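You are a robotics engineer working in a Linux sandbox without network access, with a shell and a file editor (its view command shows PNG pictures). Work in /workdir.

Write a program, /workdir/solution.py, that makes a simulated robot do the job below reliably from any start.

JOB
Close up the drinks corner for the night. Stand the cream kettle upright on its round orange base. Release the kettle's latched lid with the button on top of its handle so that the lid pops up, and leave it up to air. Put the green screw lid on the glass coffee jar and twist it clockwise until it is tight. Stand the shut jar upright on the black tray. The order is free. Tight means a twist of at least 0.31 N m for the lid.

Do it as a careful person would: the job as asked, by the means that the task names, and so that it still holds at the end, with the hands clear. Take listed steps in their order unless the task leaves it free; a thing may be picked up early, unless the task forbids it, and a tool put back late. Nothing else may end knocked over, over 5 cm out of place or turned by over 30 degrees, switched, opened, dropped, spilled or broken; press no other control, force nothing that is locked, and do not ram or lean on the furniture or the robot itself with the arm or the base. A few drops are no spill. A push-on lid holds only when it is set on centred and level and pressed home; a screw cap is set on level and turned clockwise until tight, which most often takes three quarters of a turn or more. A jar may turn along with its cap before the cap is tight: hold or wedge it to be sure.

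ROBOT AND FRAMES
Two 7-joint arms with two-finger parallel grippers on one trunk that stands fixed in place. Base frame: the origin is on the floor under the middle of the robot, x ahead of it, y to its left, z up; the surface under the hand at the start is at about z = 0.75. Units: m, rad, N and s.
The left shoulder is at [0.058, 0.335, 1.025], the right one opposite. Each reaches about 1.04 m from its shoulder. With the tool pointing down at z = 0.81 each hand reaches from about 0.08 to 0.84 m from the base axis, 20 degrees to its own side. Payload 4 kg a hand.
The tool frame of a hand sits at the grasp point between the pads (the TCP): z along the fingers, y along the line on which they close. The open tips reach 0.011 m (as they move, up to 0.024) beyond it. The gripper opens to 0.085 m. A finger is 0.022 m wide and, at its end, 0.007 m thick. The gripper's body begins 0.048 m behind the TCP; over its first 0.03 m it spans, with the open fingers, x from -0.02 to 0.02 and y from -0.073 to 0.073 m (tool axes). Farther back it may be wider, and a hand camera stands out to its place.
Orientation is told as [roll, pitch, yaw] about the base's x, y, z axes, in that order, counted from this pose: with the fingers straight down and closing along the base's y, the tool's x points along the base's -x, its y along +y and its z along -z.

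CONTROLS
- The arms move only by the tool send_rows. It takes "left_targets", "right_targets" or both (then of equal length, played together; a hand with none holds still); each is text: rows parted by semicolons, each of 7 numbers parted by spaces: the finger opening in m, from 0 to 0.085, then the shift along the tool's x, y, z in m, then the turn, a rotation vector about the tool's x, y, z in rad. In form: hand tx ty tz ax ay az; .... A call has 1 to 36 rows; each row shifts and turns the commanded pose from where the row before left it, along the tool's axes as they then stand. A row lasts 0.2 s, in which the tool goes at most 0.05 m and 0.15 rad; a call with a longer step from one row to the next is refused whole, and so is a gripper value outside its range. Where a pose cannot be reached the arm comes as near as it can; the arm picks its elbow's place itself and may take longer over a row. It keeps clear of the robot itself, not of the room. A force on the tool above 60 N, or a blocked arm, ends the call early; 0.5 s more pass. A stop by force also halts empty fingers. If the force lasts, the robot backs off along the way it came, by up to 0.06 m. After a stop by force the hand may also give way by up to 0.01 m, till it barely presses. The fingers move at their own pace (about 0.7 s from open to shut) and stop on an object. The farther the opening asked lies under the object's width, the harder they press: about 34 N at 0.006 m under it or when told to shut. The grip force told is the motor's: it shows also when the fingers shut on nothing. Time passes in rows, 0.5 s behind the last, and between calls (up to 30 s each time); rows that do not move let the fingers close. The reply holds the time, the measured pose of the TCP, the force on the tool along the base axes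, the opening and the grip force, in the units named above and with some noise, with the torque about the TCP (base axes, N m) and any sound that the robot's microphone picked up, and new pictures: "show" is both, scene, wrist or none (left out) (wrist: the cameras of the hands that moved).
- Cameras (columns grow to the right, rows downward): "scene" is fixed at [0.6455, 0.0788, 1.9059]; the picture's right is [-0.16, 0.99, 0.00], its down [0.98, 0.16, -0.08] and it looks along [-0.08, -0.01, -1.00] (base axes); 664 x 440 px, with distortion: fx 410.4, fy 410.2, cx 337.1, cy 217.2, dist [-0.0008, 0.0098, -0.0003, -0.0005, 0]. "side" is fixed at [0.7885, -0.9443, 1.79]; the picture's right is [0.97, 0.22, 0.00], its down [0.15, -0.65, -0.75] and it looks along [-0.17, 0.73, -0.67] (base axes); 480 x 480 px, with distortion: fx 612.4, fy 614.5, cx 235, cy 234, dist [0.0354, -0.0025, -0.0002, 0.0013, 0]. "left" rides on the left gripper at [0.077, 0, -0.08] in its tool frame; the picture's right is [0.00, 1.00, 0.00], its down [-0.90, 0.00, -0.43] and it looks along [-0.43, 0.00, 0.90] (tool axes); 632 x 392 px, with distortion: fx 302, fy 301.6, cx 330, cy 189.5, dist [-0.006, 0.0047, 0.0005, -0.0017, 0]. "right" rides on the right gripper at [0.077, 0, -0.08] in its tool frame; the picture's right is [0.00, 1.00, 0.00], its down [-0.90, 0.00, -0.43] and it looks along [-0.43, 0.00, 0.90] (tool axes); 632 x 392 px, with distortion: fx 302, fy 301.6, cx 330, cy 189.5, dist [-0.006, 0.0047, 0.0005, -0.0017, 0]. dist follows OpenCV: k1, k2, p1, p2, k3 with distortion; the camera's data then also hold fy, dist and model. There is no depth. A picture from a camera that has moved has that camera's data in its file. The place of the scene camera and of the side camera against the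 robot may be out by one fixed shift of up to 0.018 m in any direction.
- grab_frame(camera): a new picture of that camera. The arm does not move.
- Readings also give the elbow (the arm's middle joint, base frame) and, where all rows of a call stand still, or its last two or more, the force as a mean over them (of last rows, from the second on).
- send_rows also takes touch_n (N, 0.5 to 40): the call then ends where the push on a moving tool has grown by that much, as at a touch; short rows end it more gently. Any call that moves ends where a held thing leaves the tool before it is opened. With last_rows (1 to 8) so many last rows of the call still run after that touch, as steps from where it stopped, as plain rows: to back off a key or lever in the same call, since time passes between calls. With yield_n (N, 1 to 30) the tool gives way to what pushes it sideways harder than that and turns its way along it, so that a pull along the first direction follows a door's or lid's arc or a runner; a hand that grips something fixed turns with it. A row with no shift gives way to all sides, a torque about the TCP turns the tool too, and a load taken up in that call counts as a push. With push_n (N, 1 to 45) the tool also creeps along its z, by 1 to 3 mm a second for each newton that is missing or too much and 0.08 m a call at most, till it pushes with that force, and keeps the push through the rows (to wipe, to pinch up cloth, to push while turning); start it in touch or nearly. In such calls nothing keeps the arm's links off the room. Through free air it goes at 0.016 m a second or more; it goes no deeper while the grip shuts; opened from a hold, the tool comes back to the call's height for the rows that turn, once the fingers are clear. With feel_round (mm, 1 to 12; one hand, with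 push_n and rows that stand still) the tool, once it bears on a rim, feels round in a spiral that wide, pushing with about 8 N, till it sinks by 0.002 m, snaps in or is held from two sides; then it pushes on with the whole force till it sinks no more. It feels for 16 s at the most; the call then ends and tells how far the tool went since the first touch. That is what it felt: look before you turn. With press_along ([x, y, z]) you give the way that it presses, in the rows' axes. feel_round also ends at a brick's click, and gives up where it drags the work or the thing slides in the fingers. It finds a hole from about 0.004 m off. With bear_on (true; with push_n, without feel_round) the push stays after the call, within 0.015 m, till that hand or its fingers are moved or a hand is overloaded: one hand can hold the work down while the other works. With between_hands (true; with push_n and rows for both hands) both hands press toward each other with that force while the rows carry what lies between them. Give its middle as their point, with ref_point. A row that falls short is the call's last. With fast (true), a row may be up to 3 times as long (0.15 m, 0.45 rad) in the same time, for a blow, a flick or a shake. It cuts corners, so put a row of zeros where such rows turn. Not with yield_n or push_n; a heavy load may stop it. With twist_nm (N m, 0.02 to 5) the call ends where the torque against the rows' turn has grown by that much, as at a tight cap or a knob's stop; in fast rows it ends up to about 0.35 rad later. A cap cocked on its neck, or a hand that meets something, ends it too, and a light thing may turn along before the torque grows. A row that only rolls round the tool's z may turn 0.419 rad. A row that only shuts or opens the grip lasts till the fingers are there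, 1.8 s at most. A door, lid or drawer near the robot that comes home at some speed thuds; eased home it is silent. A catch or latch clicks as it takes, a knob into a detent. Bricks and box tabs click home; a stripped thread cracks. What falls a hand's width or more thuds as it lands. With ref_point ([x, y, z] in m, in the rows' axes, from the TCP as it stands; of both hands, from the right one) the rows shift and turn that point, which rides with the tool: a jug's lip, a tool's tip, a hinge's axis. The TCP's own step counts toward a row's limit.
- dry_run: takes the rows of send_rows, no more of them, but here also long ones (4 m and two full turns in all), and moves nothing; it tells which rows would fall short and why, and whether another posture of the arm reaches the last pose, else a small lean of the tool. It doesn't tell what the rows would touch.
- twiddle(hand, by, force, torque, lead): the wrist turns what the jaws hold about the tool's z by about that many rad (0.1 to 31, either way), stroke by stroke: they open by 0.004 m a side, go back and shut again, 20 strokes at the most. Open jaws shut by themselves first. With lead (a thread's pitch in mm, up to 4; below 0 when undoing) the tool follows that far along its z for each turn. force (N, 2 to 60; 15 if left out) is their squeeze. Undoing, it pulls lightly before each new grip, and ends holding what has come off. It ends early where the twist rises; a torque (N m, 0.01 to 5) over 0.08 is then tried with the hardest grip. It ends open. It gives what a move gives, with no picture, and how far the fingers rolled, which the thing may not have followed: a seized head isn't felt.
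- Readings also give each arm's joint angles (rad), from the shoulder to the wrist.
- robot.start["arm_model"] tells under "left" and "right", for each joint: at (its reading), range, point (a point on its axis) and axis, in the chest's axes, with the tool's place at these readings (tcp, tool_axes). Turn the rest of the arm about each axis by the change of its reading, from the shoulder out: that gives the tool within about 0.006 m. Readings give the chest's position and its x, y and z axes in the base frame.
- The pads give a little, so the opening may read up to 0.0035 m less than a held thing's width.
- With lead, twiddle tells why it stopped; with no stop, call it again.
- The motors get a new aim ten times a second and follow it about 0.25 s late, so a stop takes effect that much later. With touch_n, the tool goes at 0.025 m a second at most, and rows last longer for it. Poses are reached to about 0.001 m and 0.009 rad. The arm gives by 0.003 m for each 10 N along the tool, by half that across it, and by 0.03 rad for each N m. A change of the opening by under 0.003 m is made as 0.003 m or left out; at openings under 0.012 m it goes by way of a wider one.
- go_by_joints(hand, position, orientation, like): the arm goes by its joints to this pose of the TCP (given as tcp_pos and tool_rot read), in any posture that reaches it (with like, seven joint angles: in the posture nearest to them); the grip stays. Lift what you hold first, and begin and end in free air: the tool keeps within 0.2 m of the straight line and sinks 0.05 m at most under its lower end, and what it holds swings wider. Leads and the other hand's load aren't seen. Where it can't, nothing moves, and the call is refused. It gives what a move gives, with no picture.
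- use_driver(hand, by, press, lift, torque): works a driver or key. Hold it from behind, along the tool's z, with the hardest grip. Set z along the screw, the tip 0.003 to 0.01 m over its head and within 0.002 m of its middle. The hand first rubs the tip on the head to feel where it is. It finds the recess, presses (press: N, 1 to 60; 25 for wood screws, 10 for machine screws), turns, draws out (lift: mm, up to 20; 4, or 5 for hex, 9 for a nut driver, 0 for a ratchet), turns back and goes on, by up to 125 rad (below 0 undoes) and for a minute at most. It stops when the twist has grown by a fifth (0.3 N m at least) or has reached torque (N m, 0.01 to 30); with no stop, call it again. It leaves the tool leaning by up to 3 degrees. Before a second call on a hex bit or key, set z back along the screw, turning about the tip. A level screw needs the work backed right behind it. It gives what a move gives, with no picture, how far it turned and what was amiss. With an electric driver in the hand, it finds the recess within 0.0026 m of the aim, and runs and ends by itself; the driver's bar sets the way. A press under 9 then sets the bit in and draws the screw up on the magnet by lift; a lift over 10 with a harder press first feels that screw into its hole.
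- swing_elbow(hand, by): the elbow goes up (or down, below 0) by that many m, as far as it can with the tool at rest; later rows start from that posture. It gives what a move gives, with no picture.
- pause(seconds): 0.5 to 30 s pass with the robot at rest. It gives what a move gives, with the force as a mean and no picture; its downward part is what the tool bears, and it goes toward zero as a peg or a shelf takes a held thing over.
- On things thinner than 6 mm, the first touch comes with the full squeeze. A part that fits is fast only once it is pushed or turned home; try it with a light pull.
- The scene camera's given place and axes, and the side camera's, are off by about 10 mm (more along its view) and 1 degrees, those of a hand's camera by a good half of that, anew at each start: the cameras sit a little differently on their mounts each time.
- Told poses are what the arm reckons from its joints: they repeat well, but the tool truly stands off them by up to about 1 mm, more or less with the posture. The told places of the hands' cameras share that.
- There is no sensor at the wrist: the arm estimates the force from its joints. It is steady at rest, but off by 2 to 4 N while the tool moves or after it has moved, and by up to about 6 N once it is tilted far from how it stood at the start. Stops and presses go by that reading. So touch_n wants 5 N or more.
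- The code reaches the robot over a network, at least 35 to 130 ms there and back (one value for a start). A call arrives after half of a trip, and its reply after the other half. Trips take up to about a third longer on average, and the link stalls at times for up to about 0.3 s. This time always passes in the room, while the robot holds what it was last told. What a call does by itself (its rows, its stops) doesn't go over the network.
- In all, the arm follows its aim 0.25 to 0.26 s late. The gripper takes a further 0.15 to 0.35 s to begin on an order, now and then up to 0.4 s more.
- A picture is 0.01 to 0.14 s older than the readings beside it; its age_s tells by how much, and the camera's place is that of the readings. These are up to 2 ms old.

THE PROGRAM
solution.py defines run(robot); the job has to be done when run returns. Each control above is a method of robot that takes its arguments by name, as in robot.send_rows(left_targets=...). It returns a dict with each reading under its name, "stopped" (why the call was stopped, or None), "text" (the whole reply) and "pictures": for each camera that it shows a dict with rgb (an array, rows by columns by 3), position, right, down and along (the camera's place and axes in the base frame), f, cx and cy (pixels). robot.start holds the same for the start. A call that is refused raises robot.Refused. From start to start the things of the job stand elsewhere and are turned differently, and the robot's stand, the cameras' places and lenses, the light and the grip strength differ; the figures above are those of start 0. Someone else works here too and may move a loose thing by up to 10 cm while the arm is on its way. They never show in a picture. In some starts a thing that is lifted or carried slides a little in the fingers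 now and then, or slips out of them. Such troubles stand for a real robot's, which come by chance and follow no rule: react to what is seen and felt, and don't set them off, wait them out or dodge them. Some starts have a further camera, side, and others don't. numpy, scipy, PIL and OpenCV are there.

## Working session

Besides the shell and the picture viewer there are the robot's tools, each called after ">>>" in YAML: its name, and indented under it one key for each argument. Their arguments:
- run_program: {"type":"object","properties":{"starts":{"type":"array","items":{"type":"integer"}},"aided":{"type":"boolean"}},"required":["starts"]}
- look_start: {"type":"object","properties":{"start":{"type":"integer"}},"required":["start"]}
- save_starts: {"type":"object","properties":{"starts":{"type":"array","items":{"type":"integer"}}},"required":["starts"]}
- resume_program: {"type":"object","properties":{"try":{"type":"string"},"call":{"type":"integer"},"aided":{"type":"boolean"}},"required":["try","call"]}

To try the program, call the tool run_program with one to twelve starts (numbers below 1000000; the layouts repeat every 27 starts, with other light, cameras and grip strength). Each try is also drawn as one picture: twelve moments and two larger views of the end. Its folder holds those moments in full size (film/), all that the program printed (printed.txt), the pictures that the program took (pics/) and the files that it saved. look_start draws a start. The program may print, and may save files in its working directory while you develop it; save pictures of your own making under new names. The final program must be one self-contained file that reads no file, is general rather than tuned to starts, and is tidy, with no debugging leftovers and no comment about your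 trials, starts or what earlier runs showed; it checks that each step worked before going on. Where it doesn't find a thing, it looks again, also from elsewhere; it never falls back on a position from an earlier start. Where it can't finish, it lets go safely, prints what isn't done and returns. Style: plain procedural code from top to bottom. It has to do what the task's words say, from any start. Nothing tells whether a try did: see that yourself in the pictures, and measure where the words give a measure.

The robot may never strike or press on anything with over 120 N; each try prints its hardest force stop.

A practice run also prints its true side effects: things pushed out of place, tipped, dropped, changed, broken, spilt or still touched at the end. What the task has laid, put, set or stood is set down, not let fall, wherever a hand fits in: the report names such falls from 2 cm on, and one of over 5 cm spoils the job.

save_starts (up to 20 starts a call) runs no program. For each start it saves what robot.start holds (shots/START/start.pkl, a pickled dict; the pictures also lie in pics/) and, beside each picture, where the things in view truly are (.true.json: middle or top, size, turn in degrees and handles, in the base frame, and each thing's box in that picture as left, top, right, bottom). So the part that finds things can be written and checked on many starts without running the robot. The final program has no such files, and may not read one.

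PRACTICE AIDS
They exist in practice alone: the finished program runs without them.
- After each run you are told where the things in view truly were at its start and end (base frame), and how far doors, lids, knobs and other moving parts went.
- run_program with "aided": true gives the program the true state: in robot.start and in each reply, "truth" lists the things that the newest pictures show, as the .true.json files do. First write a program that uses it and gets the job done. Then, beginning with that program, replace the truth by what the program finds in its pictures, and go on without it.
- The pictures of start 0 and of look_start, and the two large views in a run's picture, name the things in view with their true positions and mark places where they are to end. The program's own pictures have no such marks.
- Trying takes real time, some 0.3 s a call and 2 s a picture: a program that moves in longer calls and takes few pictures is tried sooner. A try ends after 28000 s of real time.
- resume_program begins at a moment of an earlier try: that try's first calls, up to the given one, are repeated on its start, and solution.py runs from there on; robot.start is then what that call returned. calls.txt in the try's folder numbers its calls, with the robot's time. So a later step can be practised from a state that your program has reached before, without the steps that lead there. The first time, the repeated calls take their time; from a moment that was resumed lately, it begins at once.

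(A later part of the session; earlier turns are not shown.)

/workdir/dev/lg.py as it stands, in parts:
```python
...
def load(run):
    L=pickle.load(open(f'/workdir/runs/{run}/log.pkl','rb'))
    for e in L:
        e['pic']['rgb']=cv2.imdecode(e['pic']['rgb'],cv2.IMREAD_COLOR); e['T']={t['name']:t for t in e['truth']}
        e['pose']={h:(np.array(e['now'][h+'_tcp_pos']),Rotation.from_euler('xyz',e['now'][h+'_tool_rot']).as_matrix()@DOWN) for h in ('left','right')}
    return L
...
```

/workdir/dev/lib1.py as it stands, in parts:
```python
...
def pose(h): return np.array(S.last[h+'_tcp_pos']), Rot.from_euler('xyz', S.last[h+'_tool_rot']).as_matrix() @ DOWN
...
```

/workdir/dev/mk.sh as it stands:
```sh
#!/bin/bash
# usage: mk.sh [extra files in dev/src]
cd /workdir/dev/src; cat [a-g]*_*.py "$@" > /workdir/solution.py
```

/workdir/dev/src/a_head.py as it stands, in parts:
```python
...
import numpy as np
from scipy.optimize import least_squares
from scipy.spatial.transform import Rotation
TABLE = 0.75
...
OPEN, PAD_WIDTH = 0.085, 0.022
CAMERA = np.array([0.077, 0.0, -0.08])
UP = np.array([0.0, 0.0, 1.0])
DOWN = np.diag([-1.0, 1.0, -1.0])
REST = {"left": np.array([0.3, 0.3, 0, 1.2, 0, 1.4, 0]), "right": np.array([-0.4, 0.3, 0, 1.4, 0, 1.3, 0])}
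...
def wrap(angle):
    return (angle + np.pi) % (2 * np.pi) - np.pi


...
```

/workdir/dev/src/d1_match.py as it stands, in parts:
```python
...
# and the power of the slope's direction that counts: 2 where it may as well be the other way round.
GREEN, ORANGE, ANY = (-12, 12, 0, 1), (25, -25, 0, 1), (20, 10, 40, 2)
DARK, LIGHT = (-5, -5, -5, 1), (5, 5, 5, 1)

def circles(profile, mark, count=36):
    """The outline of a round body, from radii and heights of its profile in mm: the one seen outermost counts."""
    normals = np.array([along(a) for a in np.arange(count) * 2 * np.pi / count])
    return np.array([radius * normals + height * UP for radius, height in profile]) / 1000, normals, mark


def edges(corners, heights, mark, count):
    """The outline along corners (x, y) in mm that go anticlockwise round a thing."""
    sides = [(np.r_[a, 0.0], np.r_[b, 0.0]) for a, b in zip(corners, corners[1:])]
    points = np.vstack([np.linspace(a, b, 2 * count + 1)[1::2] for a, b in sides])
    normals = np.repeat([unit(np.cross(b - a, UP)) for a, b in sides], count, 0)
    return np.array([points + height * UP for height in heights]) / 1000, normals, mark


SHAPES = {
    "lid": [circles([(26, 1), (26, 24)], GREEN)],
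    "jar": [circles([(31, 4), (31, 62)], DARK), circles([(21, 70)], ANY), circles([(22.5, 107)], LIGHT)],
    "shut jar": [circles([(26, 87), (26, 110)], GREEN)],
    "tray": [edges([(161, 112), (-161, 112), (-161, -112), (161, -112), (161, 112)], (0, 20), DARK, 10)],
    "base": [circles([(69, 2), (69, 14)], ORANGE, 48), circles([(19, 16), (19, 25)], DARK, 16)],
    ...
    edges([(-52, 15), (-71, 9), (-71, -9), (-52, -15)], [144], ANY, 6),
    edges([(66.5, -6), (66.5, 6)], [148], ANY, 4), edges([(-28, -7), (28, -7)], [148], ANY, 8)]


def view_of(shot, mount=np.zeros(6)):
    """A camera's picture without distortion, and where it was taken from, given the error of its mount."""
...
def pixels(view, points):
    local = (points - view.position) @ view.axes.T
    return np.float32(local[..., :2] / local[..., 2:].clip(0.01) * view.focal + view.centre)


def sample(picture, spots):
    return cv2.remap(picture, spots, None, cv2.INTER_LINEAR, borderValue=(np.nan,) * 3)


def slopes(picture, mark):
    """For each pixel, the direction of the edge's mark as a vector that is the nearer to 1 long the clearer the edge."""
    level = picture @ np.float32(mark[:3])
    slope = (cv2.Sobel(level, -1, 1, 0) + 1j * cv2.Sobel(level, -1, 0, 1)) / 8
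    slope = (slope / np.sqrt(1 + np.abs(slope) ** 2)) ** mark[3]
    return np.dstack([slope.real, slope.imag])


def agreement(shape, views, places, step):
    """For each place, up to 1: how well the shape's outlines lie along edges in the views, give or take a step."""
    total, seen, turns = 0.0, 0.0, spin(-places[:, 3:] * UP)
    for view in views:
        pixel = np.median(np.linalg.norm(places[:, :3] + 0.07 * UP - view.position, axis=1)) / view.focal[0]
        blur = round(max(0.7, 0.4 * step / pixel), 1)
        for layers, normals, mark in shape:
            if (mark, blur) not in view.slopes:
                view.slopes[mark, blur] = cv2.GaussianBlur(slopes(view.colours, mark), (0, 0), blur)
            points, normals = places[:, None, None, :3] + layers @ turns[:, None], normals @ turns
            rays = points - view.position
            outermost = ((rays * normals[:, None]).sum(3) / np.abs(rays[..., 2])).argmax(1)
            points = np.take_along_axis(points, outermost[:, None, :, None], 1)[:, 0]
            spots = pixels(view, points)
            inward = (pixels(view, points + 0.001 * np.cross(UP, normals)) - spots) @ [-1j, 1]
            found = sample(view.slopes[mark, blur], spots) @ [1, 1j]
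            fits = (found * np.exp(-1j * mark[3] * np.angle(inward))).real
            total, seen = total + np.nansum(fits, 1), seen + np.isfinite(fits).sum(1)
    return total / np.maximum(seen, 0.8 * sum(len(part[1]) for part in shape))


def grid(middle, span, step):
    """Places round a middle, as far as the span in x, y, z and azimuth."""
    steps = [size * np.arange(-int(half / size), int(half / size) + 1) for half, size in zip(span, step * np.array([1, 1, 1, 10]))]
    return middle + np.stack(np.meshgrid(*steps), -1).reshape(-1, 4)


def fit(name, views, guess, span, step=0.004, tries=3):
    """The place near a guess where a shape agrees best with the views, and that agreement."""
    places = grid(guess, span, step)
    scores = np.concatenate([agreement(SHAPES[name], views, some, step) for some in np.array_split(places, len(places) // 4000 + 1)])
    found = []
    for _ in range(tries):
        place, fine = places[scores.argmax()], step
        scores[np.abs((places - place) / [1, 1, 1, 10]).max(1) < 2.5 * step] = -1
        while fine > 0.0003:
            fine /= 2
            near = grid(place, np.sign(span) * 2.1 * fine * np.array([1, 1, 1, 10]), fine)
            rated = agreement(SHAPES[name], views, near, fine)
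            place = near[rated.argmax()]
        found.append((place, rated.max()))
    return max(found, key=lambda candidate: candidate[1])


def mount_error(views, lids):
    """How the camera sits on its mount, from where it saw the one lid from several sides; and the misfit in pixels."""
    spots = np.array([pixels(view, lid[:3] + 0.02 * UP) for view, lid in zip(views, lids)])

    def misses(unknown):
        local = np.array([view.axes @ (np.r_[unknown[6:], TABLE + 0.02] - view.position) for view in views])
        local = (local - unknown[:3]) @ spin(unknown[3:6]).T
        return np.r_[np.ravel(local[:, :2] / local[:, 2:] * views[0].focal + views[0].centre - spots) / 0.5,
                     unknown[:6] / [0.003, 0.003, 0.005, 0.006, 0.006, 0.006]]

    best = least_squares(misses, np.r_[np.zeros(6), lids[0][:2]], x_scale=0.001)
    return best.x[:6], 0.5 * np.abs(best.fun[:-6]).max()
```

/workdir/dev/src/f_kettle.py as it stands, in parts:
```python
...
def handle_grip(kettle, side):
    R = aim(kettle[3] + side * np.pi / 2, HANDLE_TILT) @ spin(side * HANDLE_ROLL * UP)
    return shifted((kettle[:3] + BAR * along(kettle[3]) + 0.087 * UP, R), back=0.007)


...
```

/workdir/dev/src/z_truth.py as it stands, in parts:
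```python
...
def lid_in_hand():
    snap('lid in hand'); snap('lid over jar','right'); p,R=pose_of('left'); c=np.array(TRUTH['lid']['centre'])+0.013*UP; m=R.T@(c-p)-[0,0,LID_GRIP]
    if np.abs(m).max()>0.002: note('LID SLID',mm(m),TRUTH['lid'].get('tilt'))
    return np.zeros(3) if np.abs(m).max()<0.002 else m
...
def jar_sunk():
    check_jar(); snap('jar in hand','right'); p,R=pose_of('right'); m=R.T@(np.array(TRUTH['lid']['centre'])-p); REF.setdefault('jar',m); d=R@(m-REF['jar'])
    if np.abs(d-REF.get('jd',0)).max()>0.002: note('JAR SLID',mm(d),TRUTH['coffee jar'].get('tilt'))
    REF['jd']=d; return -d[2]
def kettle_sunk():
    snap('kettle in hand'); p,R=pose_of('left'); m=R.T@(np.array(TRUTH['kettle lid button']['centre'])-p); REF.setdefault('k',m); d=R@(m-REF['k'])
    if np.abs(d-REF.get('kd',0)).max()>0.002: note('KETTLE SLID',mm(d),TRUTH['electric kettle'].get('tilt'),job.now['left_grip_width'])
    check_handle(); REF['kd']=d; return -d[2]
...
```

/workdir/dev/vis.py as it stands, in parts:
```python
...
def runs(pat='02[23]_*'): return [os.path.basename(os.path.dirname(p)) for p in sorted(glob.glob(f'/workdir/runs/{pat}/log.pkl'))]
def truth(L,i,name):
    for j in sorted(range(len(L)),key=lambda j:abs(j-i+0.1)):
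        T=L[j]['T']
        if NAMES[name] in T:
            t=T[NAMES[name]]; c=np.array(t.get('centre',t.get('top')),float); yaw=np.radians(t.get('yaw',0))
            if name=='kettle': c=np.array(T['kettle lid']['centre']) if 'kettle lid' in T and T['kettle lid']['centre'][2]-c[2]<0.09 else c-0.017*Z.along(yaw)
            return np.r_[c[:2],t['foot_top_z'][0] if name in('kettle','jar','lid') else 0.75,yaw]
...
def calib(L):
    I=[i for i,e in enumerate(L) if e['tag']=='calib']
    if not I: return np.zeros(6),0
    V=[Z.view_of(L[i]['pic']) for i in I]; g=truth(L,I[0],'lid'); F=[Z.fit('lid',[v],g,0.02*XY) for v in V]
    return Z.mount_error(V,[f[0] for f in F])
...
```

```bash
cd /workdir; python3 - <<'E'
s=open('dev/src/d1_match.py').read()
s=s.replace("GREEN, ORANGE, ANY = (-12, 12, 0, 1), (25, -25, 0, 1), (20, 10, 40, 2)\nDARK, LIGHT = (-5, -5, -5, 1), (5, 5, 5, 1)","GREEN, ORANGE, BROWN = (-12, 12, 0, 1), (25, -25, 0, 1), (20, -32, 0, 1)\nDARK, LIGHT, ANY = (-5, -5, -5, 1), (5, 5, 5, 1), (20, 10, 40, 2)")
s=s.replace('''    "shut jar":''','''    "jar aslant": [circles([(29, 3), (31, 55)], DARK), circles([(27, 38), (30, 55), (21, 70)], BROWN),
                   circles([(23, 107)], ANY)],
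    "shut jar":''')
s=s.replace('''edges([(-28, -7), (28, -7)], [148], ANY, 8)]
''','''edges([(-28, -7), (28, -7)], [148], ANY, 8)]
ROUGH = {"jar": "jar aslant", "kettle": "rim"}      # what to go by in a wide search
''')
s=s.replace('''    return middle + np.stack(np.meshgrid(*steps), -1).reshape(-1, 4)''','''    return middle + np.stack(np.meshgrid(*steps), -1)''')
s=s.replace('''    places = grid(guess, span, step)
    scores = np.concatenate([agreement(SHAPES[name], views, some, step) for some in np.array_split(places, len(places) // 4000 + 1)])
''','''    places = grid(guess, span, step).reshape(-1, 4)
    scores = agreement(SHAPES[name], views, places, step)
''')
s=s.replace("np.array([1, 1, 1, 10]), fine)\n","np.array([1, 1, 1, 10]), fine).reshape(-1, 4)\n")
s=s.replace('''    total, seen, turns = 0.0''','''    if len(places) > 4000:
        return np.concatenate([agreement(shape, views, half, step) for half in np.array_split(places, 2)])
    total, seen, turns = 0.0''')
s=s.replace('''def mount_error(''','''def search(name, views, guess, span):
    """Fit a thing that stands within a span of a guess, turned any way."""
    if name == "tray":
        return fit(name, views, guess, [span, span, 0, np.pi / 2], 0.012)
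    rough, _ = fit(ROUGH.get(name, name), views, guess, [span, span, 0, 0])
    return fit(name, views, rough, [0.005, 0.005, 0, np.pi * (name == "kettle")])


def candidates(name, views):
    """Places all over the table where a thing may stand, the likeliest first."""
    step = 0.02 if name == "tray" else 0.005
    places = grid(np.r_[0.65, 0.05, TABLE, 0], [0.42, 0.5, 0, np.pi / 2 * (name == "tray")], step)
    total, count = 0.0, 1
    for view in views:
        spots = pixels(view, places[..., :3] + 0.05 * UP)
        in_sight = ((spots > 20) & (spots < [view.colours.shape[1] - 20, FINGERS_ROW])).all(-1)
        scores = np.zeros(in_sight.shape)
        if in_sight.any():
            scores[in_sight] = agreement(SHAPES[ROUGH.get(name, name)], [view], places[in_sight], step)
        total, count = total + maximum_filter(scores, (3, 3, 1, 1)), count + in_sight
    scores, places, found = (total / count).ravel(), places.reshape(-1, 4), []
    for _ in range(4):
        found.append(places[scores.argmax()])
        scores[np.linalg.norm((places - found[-1])[:, :2], axis=1) < 0.05] = -1
    return found


def mount_error(''')
open('dev/src/d1_match.py','w').write(s)
s=open('dev/src/a_head.py').read()
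s=s.replace("from scipy.optimize","from scipy.ndimage import maximum_filter\nfrom scipy.optimize").replace("CAMERA = np.array([0.077, 0.0, -0.08])\n","CAMERA = np.array([0.077, 0.0, -0.08])\nFINGERS_ROW = 225                   # below this row the fingers show in a hand camera's picture\n")
open('dev/src/a_head.py','w').write(s)
E
dev/mk.sh z_truth.py
cat > tmp/inhand.py <<'E'
import sys,pickle,warnings; sys.path.insert(0,'/workdir/dev')
from vis import *
def patch(v,pose,side):
    p0,R0=Z.handle_grip(np.zeros(4),side); r,h=np.meshgrid(np.arange(40,110,0.5),np.arange(163,105,-0.5))
    P=np.dstack([r,0*r-side*5,h])/1000
    return np.nan_to_num(Z.slopes(Z.sample(v.colours,Z.pixels(v,pose[0]+(P-p0)@R0@pose[1].T)),Z.ANY))
for r in runs():
    L=load(r); m,_=calib(L); print(r)
    o=[];ref=None
    for i,e in enumerate(L):
        if e['tag']!='kettle in hand': continue
        p,R=e['pose']['left']; g=truth(L,i,'kettle'); side=np.sign(Z.wrap(np.arctan2(R[1,2],R[0,2])-g[3])); t=e['T']['kettle lid button']['centre'][2]-p[2]
        pa=patch(Z.view_of(e['pic'],m),(p,R),side)
        if ref is None: ref=pa[12:58,8:-8]; t0=t
        c=cv2.matchTemplate(pa,ref,cv2.TM_CCORR_NORMED); y,x=np.unravel_index(c.argmax(),c.shape); c2=c.copy(); c2[max(0,y-5):y+6]=0
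        o.append('%.0f:%.1f/%.0f(%.0f)'%((t0-t)*1000,(y-12)/2,c.max()*100,c2.max()*100))
    if o: print('  K',' '.join(o))
    for tag,hand,shape in (('lid in hand','left','lid'),('jar in hand','right','lid')):
        o=[]
        for i,e in enumerate(L):
            if e['tag']!=tag: continue
            g=np.r_[np.array(e['T']['lid']['centre'])-0.013*Z.UP,0]; v=Z.view_of(e['pic'],m*(hand=='left'))
            p,s=Z.fit(shape,[v],g+[0.001,0.001,0.005,0],[0.012,0.012,0.02,0],0.003); o.append('%s/%.0f'%(np.round((p-g)[:3]*1000).astype(int),s*100))
        if o: print('  '+tag[0],' '.join(o[:7]))
E
python3 tmp/inhand.py
```

```text
022_start12
  l [ 1 -1 -1]/41
022_start2
  l [-1 -2 -4]/53
022_start3
  l [-5  1  6]/56
023_start11
  K 0:0.0/100(58) 1:0.5/81(56) 0:0.5/82(57) 0:0.5/81(57) 1:1.0/80(57) 1:0.5/77(57) 1:1.0/75(55) 1:1.0/73(55) 0:0.5/74(55) 1:1.0/72(54) 1:1.5/73(53) 5:4.5/68(54) 4:5.0/67(52)
  l [ 0 -1  1]/52 [-1 -1  2]/54
  j [-4  4 -8]/69 [-3  4 -9]/69 [-4  4 -9]/70 [-4  4 -8]/66 [-4  4 -8]/66 [-3  5 -8]/68 [-3  4 -8]/67
023_start14
  l [0 1 1]/42 [0 2 1]/40
  j [-1  2  3]/54 [-3  0  3]/63 [-3  0  3]/62 [-3  0  3]/63 [-3  0  3]/60 [-2  2  3]/53 [-3  0  3]/63
023_start20
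023_start24
  K 0:0.0/100(63) -0:0.5/85(63) 1:0.0/87(64) 0:0.0/84(62) -0:0.5/83(63) -0:-0.5/84(63) -0:0.0/85(62) 0:0.0/84(62) -0:0.0/84(62) 1:0.0/83(61) 0:0.0/82(63) 0:0.0/83(63) 1:0.5/80(61) 1:0.5/80(60) 0:0.0/79(59) 1:0.5/78(60)
  l [-4  3 10]/53 [-4  2  9]/45
  j [-1  3 -5]/77 [-1  3 -6]/77 [-1  3 -6]/75 [ 0  3 -5]/72 [-1  4 -6]/72 [-1  3 -6]/72 [-1  3 -5]/70
023_start26
023_start4
  K 0:0.0/100(63) -0:-0.5/90(63) 0:-0.5/89(64) 0:-0.5/87(62) 0:0.5/88(62) 0:0.0/88(61) 1:0.0/87(63) 1:0.0/86(61) 1:-0.5/86(60) 2:0.5/87(60) 1:0.0/87(59) 1:0.0/89(64) 1:0.0/84(64) 6:6.5/81(66) 10:11.0/80(64) 11:11.0/79(65) 12:13.5/77(64) 12:13.5/76(63)
  l [0 0 3]/59 [0 1 2]/52
  j [ 9 -2 -2]/72 [ 9 -2 -3]/71 [10 -2 -3]/70 [10 -2 -3]/72 [ 9 -2 -3]/71 [10 -3 -3]/71 [10 -2 -3]/72
023_start5
  K 0:0.0/100(57) 0:1.0/83(59) 2:1.0/82(59) 4:3.5/76(62) 3:4.0/78(62) 4:4.0/77(63) 4:4.0/77(64) 3:4.0/78(64) 4:4.0/77(64) 4:4.5/77(62) 4:4.5/76(64) 4:5.0/75(63) 4:4.0/75(64) 4:4.5/75(63) 4:4.5/72(62) 4:4.5/71(62) 10:11.5/67(61) 10:12.0/69(61) 10:13.5/63(58) 9:12.5/61(57) 10:13.0/63(59)
  l [-2 -1  3]/57 [-3 -1  3]/55
  j [ 0  2 -7]/76 [ 1  2 -7]/76 [ 1  2 -6]/73 [ 1  1 -6]/73 [ 0  2 -6]/72 [ 0  2 -6]/72 [ 1  2 -5]/70
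023_start8
  K 0:0.0/100(58) 1:1.0/85(58) 1:0.5/83(57) 0:0.5/83(57) 1:1.0/84(59)
  l [ 0  0 -3]/44 [ 0  0 -2]/49
  j [-4 -7 -3]/58 [-5 -7 -3]/56 [-4 -7 -3]/57 [-3 -7 -3]/47 [-4 -7 -4]/48 [-4 -7 -4]/61 [-3 -8 -3]/72/workdir/solution.py:431: RuntimeWarning: invalid value encountered in divide
  slope = (slope / np.sqrt(1 + np.abs(slope) ** 2)) ** mark[3]
```

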